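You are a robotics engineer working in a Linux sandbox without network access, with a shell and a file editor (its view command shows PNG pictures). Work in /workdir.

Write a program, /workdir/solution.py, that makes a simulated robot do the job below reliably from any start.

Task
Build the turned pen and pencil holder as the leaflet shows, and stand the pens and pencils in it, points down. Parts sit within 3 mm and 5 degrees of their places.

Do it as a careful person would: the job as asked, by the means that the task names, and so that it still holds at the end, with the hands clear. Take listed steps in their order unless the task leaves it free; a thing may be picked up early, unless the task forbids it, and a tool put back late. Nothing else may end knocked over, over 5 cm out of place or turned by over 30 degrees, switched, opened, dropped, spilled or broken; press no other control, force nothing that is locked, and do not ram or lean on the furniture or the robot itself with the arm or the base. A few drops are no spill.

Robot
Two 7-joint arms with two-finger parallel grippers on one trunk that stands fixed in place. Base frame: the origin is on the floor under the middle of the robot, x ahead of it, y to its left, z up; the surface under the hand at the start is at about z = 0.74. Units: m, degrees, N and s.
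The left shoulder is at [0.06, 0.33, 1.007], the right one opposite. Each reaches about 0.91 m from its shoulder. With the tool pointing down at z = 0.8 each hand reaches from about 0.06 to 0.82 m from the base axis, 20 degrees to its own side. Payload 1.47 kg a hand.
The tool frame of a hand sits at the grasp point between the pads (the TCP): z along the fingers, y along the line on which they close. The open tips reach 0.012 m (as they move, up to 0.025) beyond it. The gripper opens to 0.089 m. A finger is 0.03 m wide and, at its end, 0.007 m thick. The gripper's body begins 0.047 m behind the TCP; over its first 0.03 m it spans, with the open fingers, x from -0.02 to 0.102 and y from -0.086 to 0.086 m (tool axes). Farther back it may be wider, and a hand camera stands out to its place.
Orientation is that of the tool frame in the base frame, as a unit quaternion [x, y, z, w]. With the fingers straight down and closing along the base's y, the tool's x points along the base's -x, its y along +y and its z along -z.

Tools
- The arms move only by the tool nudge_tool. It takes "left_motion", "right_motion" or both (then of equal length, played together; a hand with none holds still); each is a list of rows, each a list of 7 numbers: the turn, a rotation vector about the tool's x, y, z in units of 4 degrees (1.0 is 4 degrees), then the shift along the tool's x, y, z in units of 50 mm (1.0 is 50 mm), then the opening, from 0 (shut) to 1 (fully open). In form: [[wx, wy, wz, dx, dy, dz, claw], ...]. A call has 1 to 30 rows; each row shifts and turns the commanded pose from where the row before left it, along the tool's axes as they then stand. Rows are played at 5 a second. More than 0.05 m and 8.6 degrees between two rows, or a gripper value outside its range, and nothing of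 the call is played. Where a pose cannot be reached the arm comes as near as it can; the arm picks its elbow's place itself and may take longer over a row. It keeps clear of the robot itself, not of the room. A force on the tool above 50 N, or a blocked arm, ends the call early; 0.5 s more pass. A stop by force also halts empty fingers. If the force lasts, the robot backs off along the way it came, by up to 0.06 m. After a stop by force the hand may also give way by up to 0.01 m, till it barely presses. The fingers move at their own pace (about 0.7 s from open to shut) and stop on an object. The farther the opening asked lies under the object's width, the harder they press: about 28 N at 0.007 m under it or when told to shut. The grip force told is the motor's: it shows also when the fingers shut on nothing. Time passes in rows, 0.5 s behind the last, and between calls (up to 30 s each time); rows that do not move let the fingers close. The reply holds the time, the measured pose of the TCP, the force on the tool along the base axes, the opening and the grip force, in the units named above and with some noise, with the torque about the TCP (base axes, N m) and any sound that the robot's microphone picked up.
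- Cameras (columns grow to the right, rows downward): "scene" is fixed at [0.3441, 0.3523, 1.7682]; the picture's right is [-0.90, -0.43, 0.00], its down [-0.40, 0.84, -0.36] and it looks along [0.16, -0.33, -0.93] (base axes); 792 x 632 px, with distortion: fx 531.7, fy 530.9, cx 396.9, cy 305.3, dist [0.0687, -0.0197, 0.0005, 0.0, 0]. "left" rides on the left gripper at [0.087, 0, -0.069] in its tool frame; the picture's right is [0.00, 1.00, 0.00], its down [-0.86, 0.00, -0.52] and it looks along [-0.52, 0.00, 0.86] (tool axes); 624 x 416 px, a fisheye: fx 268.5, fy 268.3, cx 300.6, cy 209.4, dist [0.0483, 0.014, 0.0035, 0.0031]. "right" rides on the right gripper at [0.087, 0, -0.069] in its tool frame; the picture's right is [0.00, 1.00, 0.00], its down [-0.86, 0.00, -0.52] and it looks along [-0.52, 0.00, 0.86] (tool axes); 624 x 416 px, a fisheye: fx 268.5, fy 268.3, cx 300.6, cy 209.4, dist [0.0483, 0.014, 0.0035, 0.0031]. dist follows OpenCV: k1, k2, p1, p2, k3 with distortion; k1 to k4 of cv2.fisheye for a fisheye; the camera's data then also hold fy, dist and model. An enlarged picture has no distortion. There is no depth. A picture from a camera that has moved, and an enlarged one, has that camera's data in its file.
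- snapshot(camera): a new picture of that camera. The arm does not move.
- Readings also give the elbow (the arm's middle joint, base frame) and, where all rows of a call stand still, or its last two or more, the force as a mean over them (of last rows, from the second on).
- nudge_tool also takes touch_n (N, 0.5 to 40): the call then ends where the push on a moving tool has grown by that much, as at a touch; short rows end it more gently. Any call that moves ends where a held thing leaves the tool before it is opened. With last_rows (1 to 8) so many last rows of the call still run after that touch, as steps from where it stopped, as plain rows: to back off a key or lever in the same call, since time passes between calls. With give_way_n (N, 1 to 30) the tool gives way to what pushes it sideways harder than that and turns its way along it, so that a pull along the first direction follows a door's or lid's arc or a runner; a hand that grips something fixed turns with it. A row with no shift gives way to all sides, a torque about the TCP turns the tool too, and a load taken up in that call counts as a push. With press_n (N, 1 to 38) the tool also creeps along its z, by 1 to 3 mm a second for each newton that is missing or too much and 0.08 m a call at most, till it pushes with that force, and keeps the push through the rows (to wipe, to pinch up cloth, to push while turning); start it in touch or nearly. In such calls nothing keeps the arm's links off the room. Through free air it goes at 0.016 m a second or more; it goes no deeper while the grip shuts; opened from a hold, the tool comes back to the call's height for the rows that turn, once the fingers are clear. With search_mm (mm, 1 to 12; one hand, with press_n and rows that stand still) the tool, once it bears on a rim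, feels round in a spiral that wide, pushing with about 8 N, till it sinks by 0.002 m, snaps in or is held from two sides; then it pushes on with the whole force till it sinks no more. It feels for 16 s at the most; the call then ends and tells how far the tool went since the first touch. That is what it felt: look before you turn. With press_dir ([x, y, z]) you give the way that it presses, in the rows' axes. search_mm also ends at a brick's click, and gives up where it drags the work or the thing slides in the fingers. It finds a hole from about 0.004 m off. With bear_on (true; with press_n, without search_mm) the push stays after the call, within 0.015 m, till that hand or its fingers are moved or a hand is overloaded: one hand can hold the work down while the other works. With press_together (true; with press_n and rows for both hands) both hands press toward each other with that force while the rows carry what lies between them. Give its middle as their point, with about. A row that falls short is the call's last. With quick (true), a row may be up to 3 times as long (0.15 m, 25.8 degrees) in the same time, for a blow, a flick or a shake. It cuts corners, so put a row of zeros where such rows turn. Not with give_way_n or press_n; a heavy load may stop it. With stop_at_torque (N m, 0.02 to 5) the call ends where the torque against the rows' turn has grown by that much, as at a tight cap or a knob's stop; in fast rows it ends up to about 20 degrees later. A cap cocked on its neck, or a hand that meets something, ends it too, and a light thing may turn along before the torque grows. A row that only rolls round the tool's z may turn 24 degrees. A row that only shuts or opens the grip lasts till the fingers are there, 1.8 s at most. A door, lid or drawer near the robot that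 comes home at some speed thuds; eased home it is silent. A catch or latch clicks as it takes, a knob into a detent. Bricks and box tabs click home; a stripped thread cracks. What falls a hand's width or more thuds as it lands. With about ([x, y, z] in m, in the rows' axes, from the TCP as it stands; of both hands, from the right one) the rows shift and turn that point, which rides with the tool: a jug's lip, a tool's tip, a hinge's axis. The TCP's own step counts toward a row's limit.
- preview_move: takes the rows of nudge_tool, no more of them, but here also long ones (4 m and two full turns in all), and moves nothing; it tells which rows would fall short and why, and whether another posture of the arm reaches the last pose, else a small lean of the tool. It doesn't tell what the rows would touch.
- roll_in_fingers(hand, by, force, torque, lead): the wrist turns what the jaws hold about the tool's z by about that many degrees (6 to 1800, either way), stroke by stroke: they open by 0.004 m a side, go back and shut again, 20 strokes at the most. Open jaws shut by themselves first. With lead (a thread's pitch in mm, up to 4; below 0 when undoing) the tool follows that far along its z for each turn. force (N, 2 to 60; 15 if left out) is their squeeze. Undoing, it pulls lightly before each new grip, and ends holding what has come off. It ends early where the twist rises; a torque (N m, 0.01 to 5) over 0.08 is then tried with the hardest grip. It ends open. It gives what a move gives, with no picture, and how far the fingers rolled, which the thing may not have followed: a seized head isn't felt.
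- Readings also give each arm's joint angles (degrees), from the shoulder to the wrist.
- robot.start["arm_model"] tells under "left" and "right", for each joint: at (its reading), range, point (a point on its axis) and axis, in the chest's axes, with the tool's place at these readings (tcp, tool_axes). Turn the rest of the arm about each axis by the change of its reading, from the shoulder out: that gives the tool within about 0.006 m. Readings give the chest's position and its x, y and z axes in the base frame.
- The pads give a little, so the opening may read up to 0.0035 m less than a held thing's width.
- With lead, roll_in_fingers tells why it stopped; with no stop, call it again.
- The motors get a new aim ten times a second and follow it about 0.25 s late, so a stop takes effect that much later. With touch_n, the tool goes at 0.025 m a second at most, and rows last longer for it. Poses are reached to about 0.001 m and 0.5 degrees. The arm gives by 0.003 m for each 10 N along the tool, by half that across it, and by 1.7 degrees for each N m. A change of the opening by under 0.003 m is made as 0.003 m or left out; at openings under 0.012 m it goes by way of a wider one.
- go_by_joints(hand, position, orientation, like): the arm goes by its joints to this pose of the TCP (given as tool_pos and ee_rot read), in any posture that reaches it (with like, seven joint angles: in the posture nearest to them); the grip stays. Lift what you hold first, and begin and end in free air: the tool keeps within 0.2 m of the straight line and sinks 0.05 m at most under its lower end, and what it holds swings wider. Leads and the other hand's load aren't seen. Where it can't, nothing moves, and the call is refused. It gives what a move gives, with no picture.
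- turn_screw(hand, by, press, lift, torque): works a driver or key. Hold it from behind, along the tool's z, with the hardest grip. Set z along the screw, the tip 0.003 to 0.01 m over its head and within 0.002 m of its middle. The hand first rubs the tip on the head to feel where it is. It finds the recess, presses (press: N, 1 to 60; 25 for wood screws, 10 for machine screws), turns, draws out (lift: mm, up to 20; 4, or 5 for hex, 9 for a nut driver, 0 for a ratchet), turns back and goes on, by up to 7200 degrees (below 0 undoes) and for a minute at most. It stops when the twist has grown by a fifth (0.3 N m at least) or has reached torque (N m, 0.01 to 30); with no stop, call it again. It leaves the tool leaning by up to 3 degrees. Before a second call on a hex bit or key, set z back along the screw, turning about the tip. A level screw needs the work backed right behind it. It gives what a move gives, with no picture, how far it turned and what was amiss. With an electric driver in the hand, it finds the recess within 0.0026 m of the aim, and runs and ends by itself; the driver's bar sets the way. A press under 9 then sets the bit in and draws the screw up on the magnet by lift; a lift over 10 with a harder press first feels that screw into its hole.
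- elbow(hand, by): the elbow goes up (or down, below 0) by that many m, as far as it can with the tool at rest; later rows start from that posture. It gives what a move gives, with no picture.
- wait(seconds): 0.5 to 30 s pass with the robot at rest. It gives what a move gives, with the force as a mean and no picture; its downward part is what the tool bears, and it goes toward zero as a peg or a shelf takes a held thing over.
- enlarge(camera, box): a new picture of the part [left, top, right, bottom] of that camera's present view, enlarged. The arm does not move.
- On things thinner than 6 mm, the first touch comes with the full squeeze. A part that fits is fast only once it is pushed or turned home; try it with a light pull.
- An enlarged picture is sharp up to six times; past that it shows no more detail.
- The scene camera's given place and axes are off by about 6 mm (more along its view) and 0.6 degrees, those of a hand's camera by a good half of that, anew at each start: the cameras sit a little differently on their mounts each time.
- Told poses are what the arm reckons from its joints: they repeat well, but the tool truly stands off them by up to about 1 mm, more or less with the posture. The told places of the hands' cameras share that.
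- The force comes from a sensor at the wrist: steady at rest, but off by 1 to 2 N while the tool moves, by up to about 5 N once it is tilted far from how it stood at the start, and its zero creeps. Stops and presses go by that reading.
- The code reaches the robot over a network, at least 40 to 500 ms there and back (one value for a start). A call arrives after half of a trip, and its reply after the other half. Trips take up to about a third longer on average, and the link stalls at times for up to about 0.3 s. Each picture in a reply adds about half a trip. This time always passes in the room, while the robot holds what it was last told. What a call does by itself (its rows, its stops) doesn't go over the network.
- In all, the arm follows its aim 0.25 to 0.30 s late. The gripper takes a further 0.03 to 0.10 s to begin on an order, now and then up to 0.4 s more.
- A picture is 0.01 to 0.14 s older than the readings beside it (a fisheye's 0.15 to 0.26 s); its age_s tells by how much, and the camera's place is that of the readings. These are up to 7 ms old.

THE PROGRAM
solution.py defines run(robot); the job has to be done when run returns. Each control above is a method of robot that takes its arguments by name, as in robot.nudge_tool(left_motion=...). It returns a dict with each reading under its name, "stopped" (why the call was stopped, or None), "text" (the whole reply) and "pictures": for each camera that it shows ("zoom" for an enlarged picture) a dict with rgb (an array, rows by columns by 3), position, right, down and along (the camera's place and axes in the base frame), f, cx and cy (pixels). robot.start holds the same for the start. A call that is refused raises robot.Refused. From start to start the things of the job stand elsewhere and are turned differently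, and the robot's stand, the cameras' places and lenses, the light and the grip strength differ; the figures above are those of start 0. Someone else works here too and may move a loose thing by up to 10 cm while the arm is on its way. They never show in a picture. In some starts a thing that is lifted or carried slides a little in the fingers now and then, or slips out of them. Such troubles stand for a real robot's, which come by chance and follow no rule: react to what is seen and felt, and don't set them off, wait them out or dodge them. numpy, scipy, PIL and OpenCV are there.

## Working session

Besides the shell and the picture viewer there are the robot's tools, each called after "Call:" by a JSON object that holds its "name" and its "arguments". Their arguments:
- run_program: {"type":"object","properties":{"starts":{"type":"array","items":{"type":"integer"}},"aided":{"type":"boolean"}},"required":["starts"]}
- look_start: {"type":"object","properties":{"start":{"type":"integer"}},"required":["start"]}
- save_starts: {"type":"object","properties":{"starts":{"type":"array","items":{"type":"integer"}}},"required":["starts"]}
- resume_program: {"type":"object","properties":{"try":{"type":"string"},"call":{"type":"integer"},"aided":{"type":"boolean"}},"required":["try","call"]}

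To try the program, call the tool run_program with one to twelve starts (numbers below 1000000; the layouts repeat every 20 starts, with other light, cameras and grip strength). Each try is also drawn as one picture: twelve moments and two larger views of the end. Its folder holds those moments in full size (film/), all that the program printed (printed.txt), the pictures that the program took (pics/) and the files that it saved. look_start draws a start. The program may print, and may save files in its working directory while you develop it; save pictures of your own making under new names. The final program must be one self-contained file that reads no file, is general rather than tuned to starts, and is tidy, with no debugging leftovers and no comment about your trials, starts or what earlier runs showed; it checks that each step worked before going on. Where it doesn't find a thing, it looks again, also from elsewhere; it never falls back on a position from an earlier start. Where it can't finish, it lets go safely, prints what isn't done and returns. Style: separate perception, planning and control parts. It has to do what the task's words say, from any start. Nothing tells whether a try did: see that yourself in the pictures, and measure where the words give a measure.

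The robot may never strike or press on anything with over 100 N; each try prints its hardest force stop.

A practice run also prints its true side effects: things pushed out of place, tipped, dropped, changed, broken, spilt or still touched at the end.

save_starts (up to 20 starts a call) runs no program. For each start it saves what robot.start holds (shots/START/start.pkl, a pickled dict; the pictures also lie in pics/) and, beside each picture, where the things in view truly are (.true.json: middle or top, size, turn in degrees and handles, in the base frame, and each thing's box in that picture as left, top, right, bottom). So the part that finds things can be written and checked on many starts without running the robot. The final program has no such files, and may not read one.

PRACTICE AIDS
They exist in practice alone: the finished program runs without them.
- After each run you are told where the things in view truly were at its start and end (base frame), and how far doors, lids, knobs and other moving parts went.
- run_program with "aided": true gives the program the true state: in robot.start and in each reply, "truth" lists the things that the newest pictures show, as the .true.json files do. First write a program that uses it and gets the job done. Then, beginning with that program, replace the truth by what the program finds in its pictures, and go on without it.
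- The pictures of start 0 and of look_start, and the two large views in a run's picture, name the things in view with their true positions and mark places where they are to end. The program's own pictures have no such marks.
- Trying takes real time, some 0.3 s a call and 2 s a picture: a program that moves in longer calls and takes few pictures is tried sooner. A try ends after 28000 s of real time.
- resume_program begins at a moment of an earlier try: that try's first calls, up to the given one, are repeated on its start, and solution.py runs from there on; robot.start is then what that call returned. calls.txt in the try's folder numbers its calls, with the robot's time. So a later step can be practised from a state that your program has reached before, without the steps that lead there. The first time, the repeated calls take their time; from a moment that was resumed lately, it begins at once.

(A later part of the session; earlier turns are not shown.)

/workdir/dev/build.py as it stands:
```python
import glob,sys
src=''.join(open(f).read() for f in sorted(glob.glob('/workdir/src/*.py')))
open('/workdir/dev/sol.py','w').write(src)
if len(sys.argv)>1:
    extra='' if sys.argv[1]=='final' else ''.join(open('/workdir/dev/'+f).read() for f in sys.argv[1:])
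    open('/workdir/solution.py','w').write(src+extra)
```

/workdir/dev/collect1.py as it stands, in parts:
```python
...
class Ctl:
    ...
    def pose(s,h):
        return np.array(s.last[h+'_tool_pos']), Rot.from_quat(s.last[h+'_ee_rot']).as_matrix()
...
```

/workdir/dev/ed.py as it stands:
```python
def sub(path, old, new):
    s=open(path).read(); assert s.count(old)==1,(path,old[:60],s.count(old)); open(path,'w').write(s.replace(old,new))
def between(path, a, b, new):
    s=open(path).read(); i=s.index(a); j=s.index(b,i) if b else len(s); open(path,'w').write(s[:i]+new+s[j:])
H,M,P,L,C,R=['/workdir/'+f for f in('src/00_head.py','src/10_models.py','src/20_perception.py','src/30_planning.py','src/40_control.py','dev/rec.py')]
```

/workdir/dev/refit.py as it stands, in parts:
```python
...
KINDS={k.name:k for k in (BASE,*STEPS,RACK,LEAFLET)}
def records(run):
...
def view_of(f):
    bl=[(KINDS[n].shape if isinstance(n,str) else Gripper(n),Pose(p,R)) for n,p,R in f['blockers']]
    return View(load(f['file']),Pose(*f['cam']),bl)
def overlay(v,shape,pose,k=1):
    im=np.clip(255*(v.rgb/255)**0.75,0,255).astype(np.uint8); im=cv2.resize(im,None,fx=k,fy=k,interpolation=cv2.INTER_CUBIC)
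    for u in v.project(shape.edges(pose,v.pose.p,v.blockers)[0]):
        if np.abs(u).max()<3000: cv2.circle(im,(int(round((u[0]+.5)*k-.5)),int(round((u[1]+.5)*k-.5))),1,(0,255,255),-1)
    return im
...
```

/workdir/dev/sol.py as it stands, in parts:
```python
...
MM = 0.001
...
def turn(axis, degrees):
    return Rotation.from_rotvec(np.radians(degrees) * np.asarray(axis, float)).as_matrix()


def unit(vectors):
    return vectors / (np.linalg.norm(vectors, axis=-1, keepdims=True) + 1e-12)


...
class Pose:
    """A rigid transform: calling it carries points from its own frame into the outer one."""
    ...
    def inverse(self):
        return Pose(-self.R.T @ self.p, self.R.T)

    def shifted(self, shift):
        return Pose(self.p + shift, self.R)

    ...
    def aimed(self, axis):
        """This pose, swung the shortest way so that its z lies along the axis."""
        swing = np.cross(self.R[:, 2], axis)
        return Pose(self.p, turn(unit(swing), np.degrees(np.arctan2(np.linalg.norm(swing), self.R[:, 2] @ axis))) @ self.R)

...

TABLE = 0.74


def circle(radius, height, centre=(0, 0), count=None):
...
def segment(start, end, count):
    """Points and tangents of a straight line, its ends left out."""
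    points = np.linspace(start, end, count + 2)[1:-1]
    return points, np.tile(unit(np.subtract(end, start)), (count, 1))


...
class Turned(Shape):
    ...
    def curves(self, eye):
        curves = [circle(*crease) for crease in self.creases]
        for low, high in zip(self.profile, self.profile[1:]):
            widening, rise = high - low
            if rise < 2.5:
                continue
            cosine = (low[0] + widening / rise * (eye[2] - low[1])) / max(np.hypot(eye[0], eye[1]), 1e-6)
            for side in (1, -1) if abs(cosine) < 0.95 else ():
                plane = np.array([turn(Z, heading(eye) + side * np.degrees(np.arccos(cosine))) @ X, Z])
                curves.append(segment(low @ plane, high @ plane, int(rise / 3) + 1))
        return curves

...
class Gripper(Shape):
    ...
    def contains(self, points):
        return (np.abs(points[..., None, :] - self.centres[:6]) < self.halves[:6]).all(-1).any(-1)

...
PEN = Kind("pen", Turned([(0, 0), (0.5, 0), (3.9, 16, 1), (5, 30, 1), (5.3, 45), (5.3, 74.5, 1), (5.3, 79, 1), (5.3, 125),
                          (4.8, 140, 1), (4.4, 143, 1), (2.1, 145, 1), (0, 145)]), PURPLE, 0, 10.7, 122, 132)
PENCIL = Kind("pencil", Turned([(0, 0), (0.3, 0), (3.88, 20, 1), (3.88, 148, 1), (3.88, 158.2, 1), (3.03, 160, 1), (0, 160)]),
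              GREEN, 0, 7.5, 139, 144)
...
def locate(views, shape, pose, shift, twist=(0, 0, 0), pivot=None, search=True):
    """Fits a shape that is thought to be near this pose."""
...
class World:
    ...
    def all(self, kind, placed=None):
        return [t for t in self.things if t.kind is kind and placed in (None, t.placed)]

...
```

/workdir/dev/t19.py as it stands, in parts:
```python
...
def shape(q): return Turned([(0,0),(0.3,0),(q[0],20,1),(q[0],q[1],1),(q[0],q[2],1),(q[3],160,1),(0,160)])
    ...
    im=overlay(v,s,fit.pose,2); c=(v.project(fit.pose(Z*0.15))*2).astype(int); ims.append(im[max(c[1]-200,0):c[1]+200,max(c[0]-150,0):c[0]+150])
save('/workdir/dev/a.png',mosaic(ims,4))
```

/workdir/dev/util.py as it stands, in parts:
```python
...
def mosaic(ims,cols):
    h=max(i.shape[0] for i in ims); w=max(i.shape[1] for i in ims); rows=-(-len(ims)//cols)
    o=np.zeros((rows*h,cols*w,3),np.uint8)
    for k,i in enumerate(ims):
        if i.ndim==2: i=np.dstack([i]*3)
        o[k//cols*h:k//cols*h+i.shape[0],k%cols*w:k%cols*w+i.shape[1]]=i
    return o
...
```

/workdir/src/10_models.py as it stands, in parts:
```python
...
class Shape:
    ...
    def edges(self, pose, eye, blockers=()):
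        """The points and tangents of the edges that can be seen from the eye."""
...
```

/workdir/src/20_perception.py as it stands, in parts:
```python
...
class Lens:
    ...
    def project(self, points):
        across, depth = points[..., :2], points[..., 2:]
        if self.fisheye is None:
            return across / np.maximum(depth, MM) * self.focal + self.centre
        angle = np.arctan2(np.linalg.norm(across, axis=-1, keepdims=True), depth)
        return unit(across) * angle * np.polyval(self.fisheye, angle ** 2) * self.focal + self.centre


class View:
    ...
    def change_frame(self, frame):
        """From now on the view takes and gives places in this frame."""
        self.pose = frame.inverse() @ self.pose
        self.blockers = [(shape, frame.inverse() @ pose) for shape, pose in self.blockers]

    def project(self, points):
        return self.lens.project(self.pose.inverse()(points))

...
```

```bash
cd /workdir/dev && python3 - <<'E'
from ed import *
sub(M, "curves.append(segment(low @ plane, high @ plane, int(rise / 3) + 1))", "curves.append(segment(low @ plane, high @ plane, int(rise / (3 if self.radius > 10 else SIDE)) + 1))")
sub(M, "TABLE = 0.74\n", "TABLE = 0.74\nSIDE, GROW = 3, 0\n")
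sub(M, "< self.halves[:6]).all(-1)", "< self.halves[:6] + GROW).all(-1)")
E
cd /workdir; python3 dev/build.py; cat > dev/t30.py <<'E'
# in-hand fits of pens: stability and sensitivity
from refit import *
import sol,time
def groups(runs):
    for run in runs:
        g=[]
        for f in records(run):
            if f['tag']=='locate' and f['name'] in('pen','pencil') and f['cam'][0][2]<.3:
                if g and f['n']==g[-1]['n']: continue
                if g and (f['n']-g[-1]['n']>20 or len(g)==3): yield run,g; g=[]
                g.append(f)
        if g: yield run,g
def centred(p): return Pose(p.p*(1,0,1),p.R).aimed(unit(p.R[:,2]*(1,0,1)))
def err(a,b,shape):
    ax=b.R[:,2]; side=np.cross(Y,ax); top=Z*shape.height*MM
    return np.array([(a.p-b.p)@side,(a.p-b.p)@Y,(a(top)-b(top))@side,(a(top)-b(top))@ax])/MM
def fit_load(view,kind,pose,m=0.05):
    pivot=pose.inverse()(Z*.01); fit=None; qs=[]
    for s,t in ((0.7,0.3),(4,3),(12,12)):
        again=locate([view],kind.shape,pose,(s,0.7,s),(0.3,t,0.3),pivot); qs.append(again.quality)
        fit=again if fit is None or again.quality>fit.quality+m else fit
    return fit,qs
if __name__=='__main__':
  data=[]
  for run,g in groups(sys.argv[1:]):
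    ref=centred(Pose(*g[0]['start']))
    if abs(ref.R[2,2])<.8 or len(g)<3: continue
    data+=[(run,f['n'],KINDS[f['name']],view_of(f),ref) for f in g[::2]]
  for sol.SIDE,sol.GROW in ((3,0),(3,.6),(9,.6),(14,.6),(9,1.0)):
    E=[];Q=[];S=[]; rng=np.random.default_rng(0)
    for run,n,kind,v,ref in data:
        fit,qs=fit_load(v,kind,ref); E.append(err(fit.pose,ref,kind.shape)); Q.append(qs)
        d=Pose(Z*.01)@Pose(np.array([rng.uniform(-2,2),0,rng.uniform(-8,8)])*MM,turn(Y,rng.uniform(-4,4)))@Pose(-Z*.01)
        S.append(err(fit_load(v,kind,d@ref)[0].pose,ref,kind.shape))
    E,Q,S=map(np.array,(E,Q,S))
    for k in (PEN,PENCIL):
        m=np.array([d[2] is k for d in data])
        print(sol.SIDE,sol.GROW,k.name,m.sum(),'q',Q[m].mean(0).round(2),Q[m,0].min().round(2),'gain max %.2f'%(Q[m,1:].max(1)-Q[m,0]).max(),'stable',E[m].mean(0).round(1),np.abs(E[m]).max(0).round(1),'slid',S[m].mean(0).round(1),np.percentile(np.abs(S[m]),90,axis=0).round(1),np.abs(S[m]).max(0).round(1),flush=True)
E
time python3 dev/t30.py 018_start46 018_start51 018_start56 018_start53 018_start55 018_start48
```

```text
3 0 pen 36 q [0.62 0.64 0.64] 0.49 gain max 0.11 stable [-0.1 -0.1  0.1 -0.5] [3.9 0.6 0.8 4.3] slid [ 0.1 -0.1  0.3 -1.5] [1.3 0.5 1.2 4.4] [2.5 0.7 1.8 8.3]
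3 0 pencil 42 q [0.67 0.68 0.68] 0.51 gain max 0.12 stable [-0.5 -0.   0.   0.1] [3.3 1.4 1.  3. ] slid [-0.5 -0.   0.7 -1.3] [4.6 0.6 2.9 6.6] [9.3 1.4 4.6 8.5]
3 0.6 pen 36 q [0.62 0.63 0.63] 0.46 gain max 0.15 stable [ 0.  -0.1 -0.  -0.4] [2.3 1.4 1.2 3.8] slid [-0.3 -0.1  0.2 -0.6] [0.5 0.5 1.  3.1] [7.3 1.1 1.3 5.8]
3 0.6 pencil 42 q [0.72 0.73 0.73] 0.52 gain max 0.13 stable [-0.5 -0.   0.   0.1] [2.9 1.3 1.9 0.8] slid [-0.8 -0.1  0.2 -0.5] [3.  0.8 1.8 6.6] [7.1 1.3 4.6 8.4]
9 0.6 pen 36 q [0.61 0.63 0.63] 0.46 gain max 0.15 stable [-0.  -0.   0.  -0.4] [2.3 1.3 0.9 4.1] slid [-0.2 -0.1  0.2 -1. ] [1.  0.5 1.2 4.5] [7.9 1.  3.3 5.1]
9 0.6 pencil 42 q [0.69 0.7  0.7 ] 0.45 gain max 0.15 stable [-0.4 -0.   0.   0. ] [3.  1.2 1.4 0.8] slid [-1.3 -0.1  0.3 -0.6] [5.9 0.7 1.1 5.9] [ 9.9  1.4  4.5 12.1]
14 0.6 pen 36 q [0.61 0.63 0.63] 0.45 gain max 0.16 stable [-0.  -0.   0.  -0.4] [2.4 1.3 0.9 4.1] slid [-0.3 -0.1  0.3 -1. ] [1.2 0.5 1.  2.6] [7.9 1.  1.3 5. ]
14 0.6 pencil 42 q [0.68 0.69 0.69] 0.43 gain max 0.14 stable [-0.4 -0.   0.   0. ] [3.  1.2 1.5 0.7] slid [-1.7 -0.1  0.3 -0.3] [6.6 0.7 2.1 5.9] [ 7.9  1.2  4.5 12.8]
9 1.0 pen 36 q [0.6  0.62 0.62] 0.44 gain max 0.17 stable [-0.  -0.   0.  -0.4] [2.3 1.3 0.9 3.9] slid [ 0.2 -0.   0.3 -0.9] [1.2 0.7 1.2 3.3] [8.  1.3 2.3 4.9]
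9 1.0 pencil 42 q [0.68 0.69 0.69] 0.42 gain max 0.17 stable [-0.4 -0.  -0.   0. ] [2.8 1.2 1.9 0.8] slid [-1.5 -0.1  0.3  0. ] [5.6 0.7 1.4 5.6] [7.3 1.2 4.5 7.9]
real	1m40.346s
user	3m16.891s
sys	0m0.342s
```

```bash
cd /workdir; cat > dev/t31.py <<'E'
from t30 import *
sol.SIDE,sol.GROW=9,.6
ims=[]
for run,g in groups(sys.argv[1:]):
    ref=centred(Pose(*g[0]['start']))
    if abs(ref.R[2,2])<.8 or len(g)<3: continue
    f=g[1]; kind=KINDS[f['name']]; v=view_of(f); fit,qs=fit_load(v,kind,ref)
    print(run,f['n'],kind.name,np.round(qs,2),err(fit.pose,ref,kind.shape).round(1),v.rgb.shape,(v.pose.p/MM).round(1))
    im=overlay(v,kind.shape,fit.pose,1); px=v.project(kind.shape.edges(fit.pose,v.pose.p)[0]); lo=np.maximum(px.min(0)-40,0).astype(int); hi=(px.max(0)+40).astype(int)
    im=im[lo[1]:hi[1],lo[0]:hi[0],::-1]; k=700/im.shape[0]; ims.append(cv2.resize(im,None,fx=k,fy=k,interpolation=cv2.INTER_CUBIC))
cv2.imwrite('/workdir/dev/a.png',mosaic(ims[:12],6))
E
python3 dev/t31.py 018_start51 018_start56
```

```text
018_start51 381 pen [0.61 0.61 0.61] [ 0.1  0.2  0.1 -0.1] (624, 624, 3) [ 90.2  -3.4 -69.3]
018_start51 429 pen [0.6  0.61 0.61] [-0.2 -0.2  0.   0.1] (624, 624, 3) [ 90.2  -3.4 -69.3]
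018_start51 476 pen [0.58 0.58 0.58] [ 0.  -0.3  0.1  0. ] (624, 624, 3) [ 90.2  -3.4 -69.3]
018_start51 523 pencil [0.69 0.7  0.7 ] [-0.1 -0.2  0.1 -0. ] (624, 624, 3) [ 90.2  -3.4 -69.3]
018_start51 567 pencil [0.68 0.68 0.68] [ 0.2  0.   0.1 -0.1] (624, 624, 3) [ 90.2  -3.4 -69.3]
018_start51 612 pencil [0.65 0.66 0.66] [ 0.   0.1  0.1 -0. ] (624, 624, 3) [ 90.2  -3.4 -69.3]
018_start56 320 pen [0.65 0.66 0.66] [-0.2 -0.1  0.1 -0.1] (624, 624, 3) [ 85.8   0.8 -66.9]
018_start56 371 pen [0.64 0.64 0.64] [-0.3 -0.2  0.   0.1] (624, 624, 3) [ 85.1   3.6 -66. ]
018_start56 421 pen [0.65 0.65 0.65] [-0.1 -0.   0.1 -0. ] (624, 624, 3) [ 85.1   3.6 -66. ]
018_start56 476 pencil [0.75 0.76 0.76] [ 0.2  0.2  0.1 -0.1] (624, 624, 3) [ 85.8   0.8 -66.9]
018_start56 531 pencil [0.72 0.72 0.72] [ 0.2 -0.3  0.1 -0.1] (624, 624, 3) [ 85.1   3.6 -66. ]
018_start56 576 pencil [0.72 0.74 0.74] [-1.2 -0.1 -0.1  0.1] (624, 624, 3) [ 85.1   3.6 -66. ]
```

View /workdir/dev/a.png

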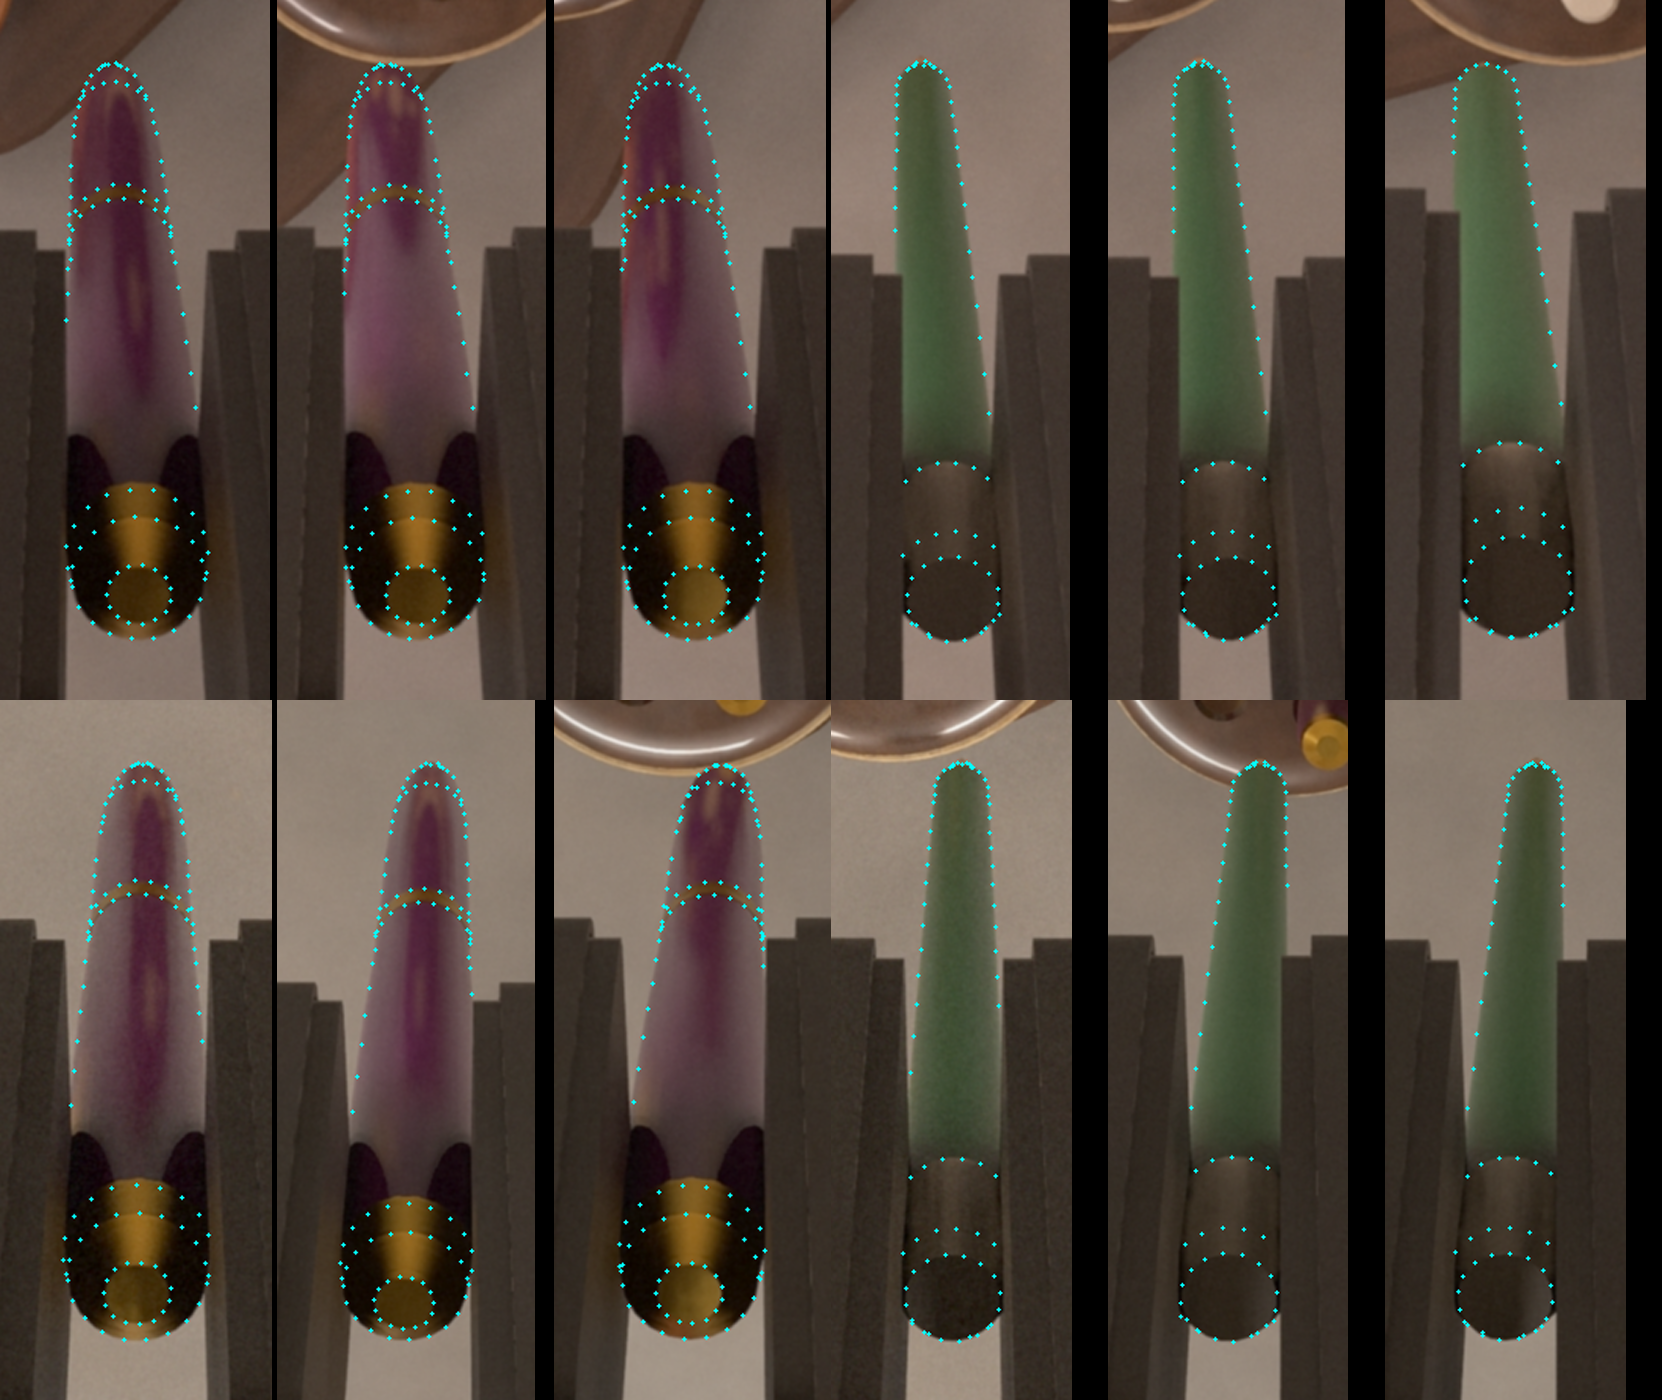

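```bash
cd /workdir; cat > dev/t32.py <<'E'
from t30 import *
def fit_load(view,kind,pose,grip_point):
    pivot=pose.inverse()(grip_point); fit=locate([view],kind.shape,pose,0.7,0.3,pivot); qs=[fit.quality]
    for shift,twist,m in (((0.7,0.7,10),(0.3,TW,0.3),0.04),((8,0.7,12),(0.3,12,0.3),0.08)):
        again=locate([view],kind.shape,pose,shift,twist,pivot); qs.append(again.quality)
        fit=again if again.quality>fit.quality+m else fit
    return fit,qs
data=[]
for run,g in groups(sys.argv[1:]):
    ref=centred(Pose(*g[0]['start']))
    if abs(ref.R[2,2])<.8 or len(g)<3: continue
    fr=Pose((0,0,0),np.stack([np.cross(Y,ref.R[:,2]),Y,ref.R[:,2]],1))
    for f in g[::2]:
        v=view_of(f); v.change_frame(fr); data.append((run,f['n'],KINDS[f['name']],v,fr.inverse()@ref,fr.inverse()(Z*.01)))
for sol.SIDE,sol.GROW,TW in ((3,.6,.3),(9,.6,.3),(9,.6,1.5),(14,.6,.3)):
    E=[];Q=[];S=[];T=[]; rng=np.random.default_rng(0)
    for run,n,kind,v,ref,gp in data:
        fit,qs=fit_load(v,kind,ref,gp); E.append(err(fit.pose,ref,kind.shape)); Q.append(qs); now=fit.pose
        if np.abs(E[-1]).max()>2 and sol.SIDE==9 and TW==.3: print('   ',run,n,kind.name,E[-1].round(1),np.round(qs,2))
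        S.append(err(fit_load(v,kind,now.shifted(Z*rng.uniform(0,10)*MM),gp)[0].pose,now,kind.shape))
        d=Pose(gp)@Pose(Z*rng.uniform(0,8)*MM,turn(Y,rng.uniform(-5,5)))@Pose(-gp)
        T.append(err(fit_load(v,kind,d@now,gp)[0].pose,now,kind.shape))
    E,Q,S,T=map(np.array,(E,Q,S,T))
    for k in (PEN,PENCIL):
        m=np.array([d[2] is k for d in data])
        print(sol.SIDE,TW,k.name,m.sum(),'q',Q[m].mean(0).round(2),'stable',np.abs(E[m]).max(0).round(1),'slid',np.percentile(np.abs(S[m]),90,axis=0).round(1),np.abs(S[m]).max(0).round(1),'turned',np.percentile(np.abs(T[m]),75,axis=0).round(1),np.abs(T[m]).max(0).round(1),flush=True)
E
time python3 dev/t32.py 018_start46 018_start51 018_start56 018_start53 018_start55 018_start48
```

```text
3 0.3 pen 36 q [0.62 0.63 0.63] stable [0.6 1.1 0.3 6.2] slid [0.2 0.1 0.5 1. ] [1.2 0.3 0.6 6.2] turned [1.2 0.1 0.6 1. ] [11.5  1.4  1.5  6. ]
3 0.3 pencil 42 q [0.72 0.73 0.73] stable [1.9 1.3 0.8 8.5] slid [0.3 0.  0.3 0.7] [1.  0.2 0.9 4.8] turned [2.  0.1 0.6 1. ] [13.3  1.4  3.6 11.7]
    018_start46 409 pen [ 2.4  1.3 -0.8 -3.2] [0.46 0.5  0.62]
    018_start46 422 pen [ 0.6  0.4  0.1 -6.3] [0.49 0.58 0.64]
    018_start46 985 pencil [-1.5 -0.9 -0.6 -5.4] [0.49 0.6  0.61]
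    018_start46 995 pencil [-1.4 -1.2 -0.6 -6.1] [0.46 0.57 0.57]
    018_start55 346 pen [ 0.1  0.5  0.1 -3.9] [0.5  0.65 0.65]
    018_start55 356 pen [ 0.1  0.5  0.1 -4. ] [0.51 0.61 0.61]
9 0.3 pen 36 q [0.61 0.62 0.63] stable [2.4 1.3 0.8 6.3] slid [0.2 0.1 0.5 1. ] [1.3 0.2 0.7 1.3] turned [0.1 0.1 0.7 1.1] [10.5  0.4  1.3  1.9]
9 0.3 pencil 42 q [0.69 0.69 0.7 ] stable [1.5 1.2 0.6 6.1] slid [0.4 0.1 0.2 0.6] [1.  0.2 0.7 4.7] turned [6.3 0.2 0.5 1. ] [13.3  1.   2.3  5.5]
9 1.5 pen 36 q [0.61 0.63 0.63] stable [2.4 1.4 0.4 5.9] slid [0.2 0.1 0.5 0.9] [0.3 0.2 0.7 1.3] turned [0.1 0.1 0.5 0.9] [9.3 0.4 1.3 1.9]
9 1.5 pencil 42 q [0.69 0.7  0.7 ] stable [3.1 1.2 0.4 1. ] slid [0.7 0.1 0.3 3. ] [ 3.3  0.4  0.8 12.6] turned [6.5 0.3 0.3 0.5] [15.2  1.1  1.   3.2]
14 0.3 pen 36 q [0.61 0.62 0.63] stable [2.4 1.3 0.7 6.2] slid [0.2 0.1 0.5 1. ] [1.3 0.2 0.7 1.3] turned [0.2 0.1 0.7 1.1] [10.5  0.5  1.3  1.9]
14 0.3 pencil 42 q [0.68 0.68 0.69] stable [2.1 1.1 0.8 1.7] slid [0.5 0.1 0.3 0.8] [2.8 0.2 2.4 9.9] turned [6.6 0.4 0.5 1.3] [8.7 1.2 2.  5.1]
real	1m48.274s
user	3m33.250s
sys	0m0.297s
```

```bash
cd /workdir; sed -i 's/for shift,twist,m in .*/for shift,twist,m in (((0.7,0.7,10),0.3,0.04),((0.7,0.7,3),(0.3,7,0.3),TW),((8,0.7,12),(0.3,14,0.3),0.08)):/; s/again=locate(\[view\],kind.shape,pose,/again=locate([view],kind.shape,fit.pose,/; s/^for sol.SIDE,sol.GROW,TW in .*/for sol.SIDE,sol.GROW,TW in ((9,.6,.03),(6,.6,.03)):/' dev/t32.py; time python3 dev/t32.py 018_start46 018_start51 018_start56 018_start53 018_start55 018_start48
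```

```text
9 0.03 pen 36 q [0.61 0.62 0.63 0.63] stable [2.5 1.5 0.5 5.2] slid [0.3 0.1 0.6 1.1] [0.5 0.2 0.8 2.1] turned [0.2 0.1 0.7 1.1] [6.3 1.5 1.4 2.2]
9 0.03 pencil 42 q [0.69 0.7  0.7  0.7 ] stable [3.9 1.5 0.9 7.6] slid [0.6 0.1 0.6 1.9] [2.4 0.2 1.1 9.6] turned [0.6 0.2 0.6 1.2] [7.9 1.3 1.5 3.5]
6 0.03 pen 36 q [0.61 0.63 0.63 0.63] stable [2.5 1.5 0.5 4.8] slid [0.3 0.1 0.6 1.1] [0.5 0.2 0.8 1.9] turned [0.2 0.1 0.7 1.2] [0.3 0.5 1.4 2.2]
6 0.03 pencil 42 q [0.7  0.71 0.71 0.71] stable [1.9 1.3 0.5 6.3] slid [0.6 0.1 0.7 1.9] [1.1 0.1 1.  5.1] turned [0.7 0.2 0.7 1.6] [7.5 1.3 1.1 5.9]
real	1m10.088s
user	2m17.582s
sys	0m0.233s
```

```bash
cd /workdir; grep -n "press_n" -r dev/*.py | cut -c1-220 | head; cat runs/0{09,10,11,12}_start0/printed.txt 2>/dev/null | cut -c1-200 | head -50; awk '{print}' runs/018_start48/calls.txt | sed -n 60,110p | tr '\n' ';' | cut -c1-1500; grep -n "PLAN\|SEATED" runs/018_start48/trace.txt | head -8
```

```text
the right hand was held up on its way
the right hand was held up on its way
the right hand was held up on its way
y: _run(robot)
         ~~~~^^^^^^^
  File "solution.py", line 1193, in run
    Job(robot).build()
    ~~~~~~~~~~~~~~~~^^
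  File "solution.py", line 1178, in build
    cost, hand, grip, station = self.planner.transfer(thing, self.world.seat(kind, hole))
                                                             ~~~~~~~~~~~~~~~^^^^^^^^^^^^
  File "solution.py", line 702, in seat
    return upright(support.pose(np.array([along, 0, support.kind.shape.height]) * MM) - Z * kind.shoulder * MM, base.pose.yaw)
                   ^^^^^^^^^^^^
AttributeError: 'NoneType' object has no attribute 'pose'

move [0, 0, 0]  [0.  0.  0.1] [0. 0. 0.] F [-0.1  0.5 -0.5] w 79.2 
move [0, 0, 0]  [0.  0.  0.1] [0. 0. 0.] F [-0.2  0.5 -0.6] w 79.2 
move [0, 0, 0]  [0.  0.  0.1] [0. 0. 0.] F [-0.1  0.5 -0.5] w 79.2 
wait [0.  0.  0.1] [0. 0. 0.] F [-0.1  0.4 -0.5] w 79.2 
move [0.3, 0, 0]  [0.  0.  0.1] [0. 0. 0.] F [-0.1  0.5 -0.6] w 79.2 
move [0.3, 0, 0]  [0.  0.  0.1] [0. 0. 0.] F [ 0.   0.5 -0.6] w 79.2 
move [0.3, 0, 0]  [ 1.   0.9 -0.2] [0. 0. 0.] F [-0.4  0.6 -0.8] w 79.2 
move [0.3, 0, 0]  [ 1.   0.9 -0.1] [0. 0. 0.] F [-0.2  0.5 -0.6] w 79.2 
move [0.3, 0, 0]  [ 1.   0.9 -0.1] [0. 0. 0.] F [-0.3  0.4 -0.7] w 79.2 
move [-0.3, 0, 0]  [ 1.   0.9 -0.1] [0. 0. 0.] F [-0.2  0.5 -0.7] w 79.2 
move [-0.3, 0, 0]  [ 1.   0.9 -0.1] [0. 0. 0.] F [-0.4  0.4 -0.7] w 79.2 
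move [-0.3, 0, 0]  [ 1.   0.9 -0.1] [0. 0. 0.] F [-0.2  0.5 -0.7] w 79.2 
move [-0.3, 0, 0]  [ 0.2  0.3 -0.5] [0. 0. 0.] F [-0.1  0.5 -0.6] w 79.2 
move [-0.3, 0, 0]  [ 0.1  0.3 -0.6] [0. 0. 0.] F [-0.1  0.5 -0.6] w 79.2 
move [0, 0, 10]  [0.1 0.5 9.9] [ 0.07 -0.11  0.48] F [ 0.   0.4 -0.7] w 79.2 
move [0, 0, -10]  [-0.1  0.2  0.3] [ 0.07 -0.11  0.48] F [ 0.   0.6 -0.7] w 79.2 
move [0, 0, 10]  [ 0.   0.1 10.4] [ 0.07 -0.11  0.48] F [ 0.   0.5 -0.7] w 79.2 
move [0, 0, -10]  [ 0.   0.1 -0.1] [ 0.07 -0.11  0.48] F [ 0.   0.5 -0.6] w 79.2 
move [0, 0, -14] {'touch_n': 5} [-0.4  0.  -8.4] [ 0.07 -0.11  0.48] F [-0.1  0.3 -0.6] w 79.2 stopped in row 12 (right hand): the force on the tool changed by as much as was asked; the commanded pose
clock: 110.4
left_tool_pos: [0.42, 0.4697, 1.0998]
left_ee_rot: [0.966, 0.001, 0.26, 0.0]
left_contact_force: [0.0, 0.0, 0.4]
left_wrist_torque: [0.01, 0.05, 0.0]
left_grip_width: 0.0887
left_grasp_fo
move [0, 0, 0]  [-0.3  0.  -8. ] [ 0.07 -0.11  0.48] F [-0.4  0.  -0.8] w 79.2 
move [0, 0, 0]  [-0.3  0.  -7.9] [ 0.07 -0.11  0.48] F [-0.4  0.  -0.7] w 79.2 
move [0, 0, 0] {'press_n': 12, 'press_dir': [-0.3455720129214213, -0.004112452369760683, 0.9383832221544368]} [  1.6   1.  -14.4] [ 0.48 -0.32 -0.07] F [-4.3 -2.6  9.9] w 78.89999999999999 
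clock: 116.0
left_tool_pos: [0.4197, 0.4696, 1.1]
left_ee_rot: [0.966, 0.001, 0.26, 0.0]
left_contact_force: [0.3, 0.1, 0.5]
left_mean force: [0.26, 0.05, 0.38]
60 89.2 s wait;61 89.6 s enlarge;62 90.3 s enlarge;63 93.5 s nudge_tool;64 93.9 s enlarge;65 95.7 s nudge_tool;66 97.3 s nudge_tool;67 98.8 s nudge_tool;68 100.4 s nudge_tool;69 101.9 s nudge_tool;70 103.5 s nudge_tool;71 105.0 s nudge_tool;72 106.7 s nudge_tool;73 109.1 s nudge_tool;74 109.5 s enlarge;75 110.4 s enlarge;76 113.5 s nudge_tool;77 116.0 s go_by_joints;78 117.5 s go_by_joints;79 118.8 s wait;80 119.2 s enlarge;81 121.3 s nudge_tool;82 125.2 s nudge_tool;83 125.6 s enlarge;84 128.4 s nudge_tool;85 130.1 s nudge_tool;86 130.5 s enlarge;87 132.2 s go_by_joints;88 134.3 s go_by_joints;89 135.7 s go_by_joints;90 137.8 s go_by_joints;91 139.8 s go_by_joints;92 141.7 s go_by_joints;93 143.1 s wait;94 143.4 s enlarge;95 144.1 s enlarge;96 147.2 s nudge_tool;97 147.5 s enlarge;98 149.4 s nudge_tool;99 150.9 s nudge_tool;100 152.4 s nudge_tool;101 154.0 s nudge_tool;102 155.5 s nudge_tool;103 157.1 s nudge_tool;104 158.8 s nudge_tool;105 161.2 s nudge_tool;106 161.5 s enlarge;107 162.4 s enlarge;108 165.3 s go_by_joints;109 167.7 s go_by_joints;110 170.2 s go_by_joints;
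23:#40 PLAN cup foot seat [0.443, -0.095, 0.76] lean 0 cost 0.12 left tilt 15 az -50 t=38
46:#74 SEATED cup foot [-0.5, 0.16, 0.55] 0.0
48:#75 PLAN walnut band seat [0.607, 0.193, 0.747] lean 0 cost 0.13 left tilt 15 az -10 t=109
69:#106 SEATED walnut band [-0.47, -0.3, 0.46] 0.0
71:#107 PLAN tall maple ring seat [0.487, 0.04, 0.758] lean 0 cost 0.11 right tilt 15 az 40 t=161
93:#144 SEATED tall maple ring [-0.73, -0.38, 0.85] 0.51
95:#145 PLAN red band seat [0.405, 0.163, 0.749] lean 0 cost 0.53 right tilt 15 az 60 t=221
116:#179 SEATED red band [-0.54, 0.02, 1.03] 0.0
```

```bash
cd /workdir; cat > solution.py <<'E'
import numpy as np
from scipy.spatial.transform import Rotation as Ro
def run(robot):
    s=robot.start; h=min(('left','right'),key=lambda h:s[h+'_tool_pos'][2]); R=Ro.from_quat(s[h+'_ee_rot']).as_matrix(); p0=np.array(s[h+'_tool_pos']); claw=(s[h+'_grip_width']*1000-9)/89
    def go(dz,n=1,**kw):
        r=robot.nudge_tool(**{h+'_motion':[[0,0,0,*(R.T@[0,0,dz/50/n]).tolist(),claw]]*n+[[0]*6+[claw]]*3},**kw)
        print(dz,kw.get('press_n'),np.round((r[h+'_tool_pos']-p0)*1000,1),r[h+'_contact_force'],r[h+'_grip_width'],r['stopped'],[l for l in r['text'].split('\n') if 'click' in l or 'sound' in l])
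    go(0); go(0,8,press_n=32,press_dir=(R.T@[0,0,-1]).tolist()); go(0)
    for i in range(5): go(6,2)
E
sed -n 44,46p runs/018_start48/trace.txt | cut -c1-100; sed -n 40,44p runs/018_start48/trace.txt | cut -c1-100;  sed -n 63,68p runs/018_start48/trace.txt | cut -c1-100
```

```text
  #73 move l 50.0mm err [0.2, 0.1, 0.4] 0.0 F [-0.1, -0.1, -0.1]  
  #74 refine cup foot q 0.65 n 373 moved [-0.5, 0.16, 0.55] lean 0.0 turned 0.0 TRUTH d=[0.1, 0.2, 0
#74 SEATED cup foot [-0.5, 0.16, 0.55] 0.0
  #68 move l 2.8mm err [-0.17, -0.02, -0.15] 0.2 F [0.0, 0.0, -0.6]  {'in_touch': True}
  #69 move l 2.4mm err [-0.27, 0.08, 0.75] 0.18 F [0.2, -0.2, -0.2]  {'in_touch': True}
  #70 move l 3.3mm err [0.03, 0.08, 2.95] 0.23 F [-1.4, 1.3, 4.0]  {'in_touch': True}
  #71 move l 0.0mm err [0.0, -0.1, 0.1] 0.0 F [0.0, -0.2, 0.3]  {'in_touch': True}
  #73 move l 50.0mm err [0.2, 0.1, 0.4] 0.0 F [-0.1, -0.1, -0.1]  
  #100 move l 2.9mm err [0.0, -0.48, 0.28] 0.14 F [-0.1, -0.3, -0.2]  {'in_touch': True}
  #101 move l 2.8mm err [-0.1, -0.08, 0.28] 0.14 F [-0.1, -0.3, -0.1]  {'in_touch': True}
  #102 move l 2.8mm err [-0.2, -0.48, 2.08] 0.08 F [0.3, -1.4, 2.6]  {'in_touch': True}
  #103 move l 0.0mm err [0.0, 0.1, 0.0] 0.16 F [-0.4, -0.2, 0.4]  {'in_touch': True}
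  #105 move l 50.0mm err [-0.3, 0.4, -0.2] 0.49 F [-0.1, -0.2, -0.4]  
  #106 refine walnut band q 0.65 n 394 moved [-0.47, -0.3, 0.46] lean 0.0 turned 0.0 TRUTH d=[-0.1, 
```

Call:
{"name": "resume_program", "arguments": {"try": "018_start48", "call": 103}}

```text
start 48: the program ran to its end; ended at 174 s after 8 calls; force stops 0; side effects: ds foot is still touched; ds dark is still touched; picture: runs/019_start48/film.png
truly, at the start (base frame, m): desk base middle [0.598, -0.142, 0.75], turned -85.0 degrees; cup foot middle [0.446, -0.095, 0.76], turned 171.0 degrees; walnut band middle [0.608, 0.194, 0.748], turned 27.0 degrees; tall maple ring middle [0.489, 0.041, 0.757], turned -84.0 degrees; red band middle [0.406, 0.164, 0.748], turned -81.0 degrees; grooved cup rim middle [0.725, -0.102, 0.751], turned 11.0 degrees; drilled top middle [0.457, -0.275, 0.76], turned 135.0 degrees; paper clip dish middle [0.737, -0.235, 0.752], turned -93.0 degrees; turned pen middle [0.619, -0.417, 0.819], turned 111.0 degrees; green pencil middle [0.655, -0.403, 0.826], turned 111.0 degrees; turned pen middle [0.692, -0.389, 0.819], turned 111.0 degrees; green pencil middle [0.729, -0.373, 0.826], turned 111.0 degrees; turned pen middle [0.767, -0.361, 0.819], turned 111.0 degrees; green pencil middle [0.804, -0.346, 0.826], turned 111.0 degrees; star knob middle [0.515, -0.565, 0.752], turned 90.0 degrees; drying block middle [0.712, -0.381, 0.765], turned -69.0 degrees
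truly, at the end (base frame, m): desk base middle [0.594, -0.139, 0.75], turned -83.0 degrees; cup foot middle [0.59, -0.101, 0.778], turned 180.0 degrees; walnut band middle [0.591, -0.101, 0.802], turned -3.0 degrees; tall maple ring middle [0.489, 0.041, 0.757], turned -84.0 degrees; red band middle [0.406, 0.164, 0.748], turned -81.0 degrees; grooved cup rim middle [0.725, -0.102, 0.751], turned 11.0 degrees; drilled top middle [0.457, -0.275, 0.76], turned 135.0 degrees; paper clip dish middle [0.737, -0.235, 0.752], turned -93.0 degrees; turned pen middle [0.619, -0.417, 0.819], turned 111.0 degrees; green pencil middle [0.655, -0.403, 0.826], turned 111.0 degrees; turned pen middle [0.692, -0.389, 0.819], turned 111.0 degrees; green pencil middle [0.729, -0.373, 0.826], turned 111.0 degrees; turned pen middle [0.767, -0.361, 0.819], turned 111.0 degrees; green pencil middle [0.804, -0.346, 0.826], turned 111.0 degrees; pen holder leaflet middle [0.891, -0.083, 0.873], turned -89.0 degrees; drying block middle [0.712, -0.381, 0.765], turned -69.0 degrees
0 None [ 0.  -0.1  0. ] [-0.3, -0.2, 0.0] 0.0792 None []
0 32 [  4.5  -2.8 -26.3] [-6.3, 5.9, 28.4] 0.0792 None []
0 None [  4.7  -2.9 -26.3] [-5.6, 5.5, 28.2] 0.0792 None []
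6 None [  4.9  -3.  -26.3] [-2.5, 2.5, 20.7] 0.0792 None []
6 None [  4.9  -3.1 -26.3] [1.9, -1.0, 12.7] 0.0792 None []
6 None [  4.   -2.6 -26.3] [4.2, -2.9, 5.7] 0.0792 None []
6 None [  0.8  -0.6 -26.2] [2.3, -1.5, 1.0] 0.0792 None []
6 None [ -0.3   0.6 -21.8] [-0.1, -0.1, -0.9] 0.0792 None []
```

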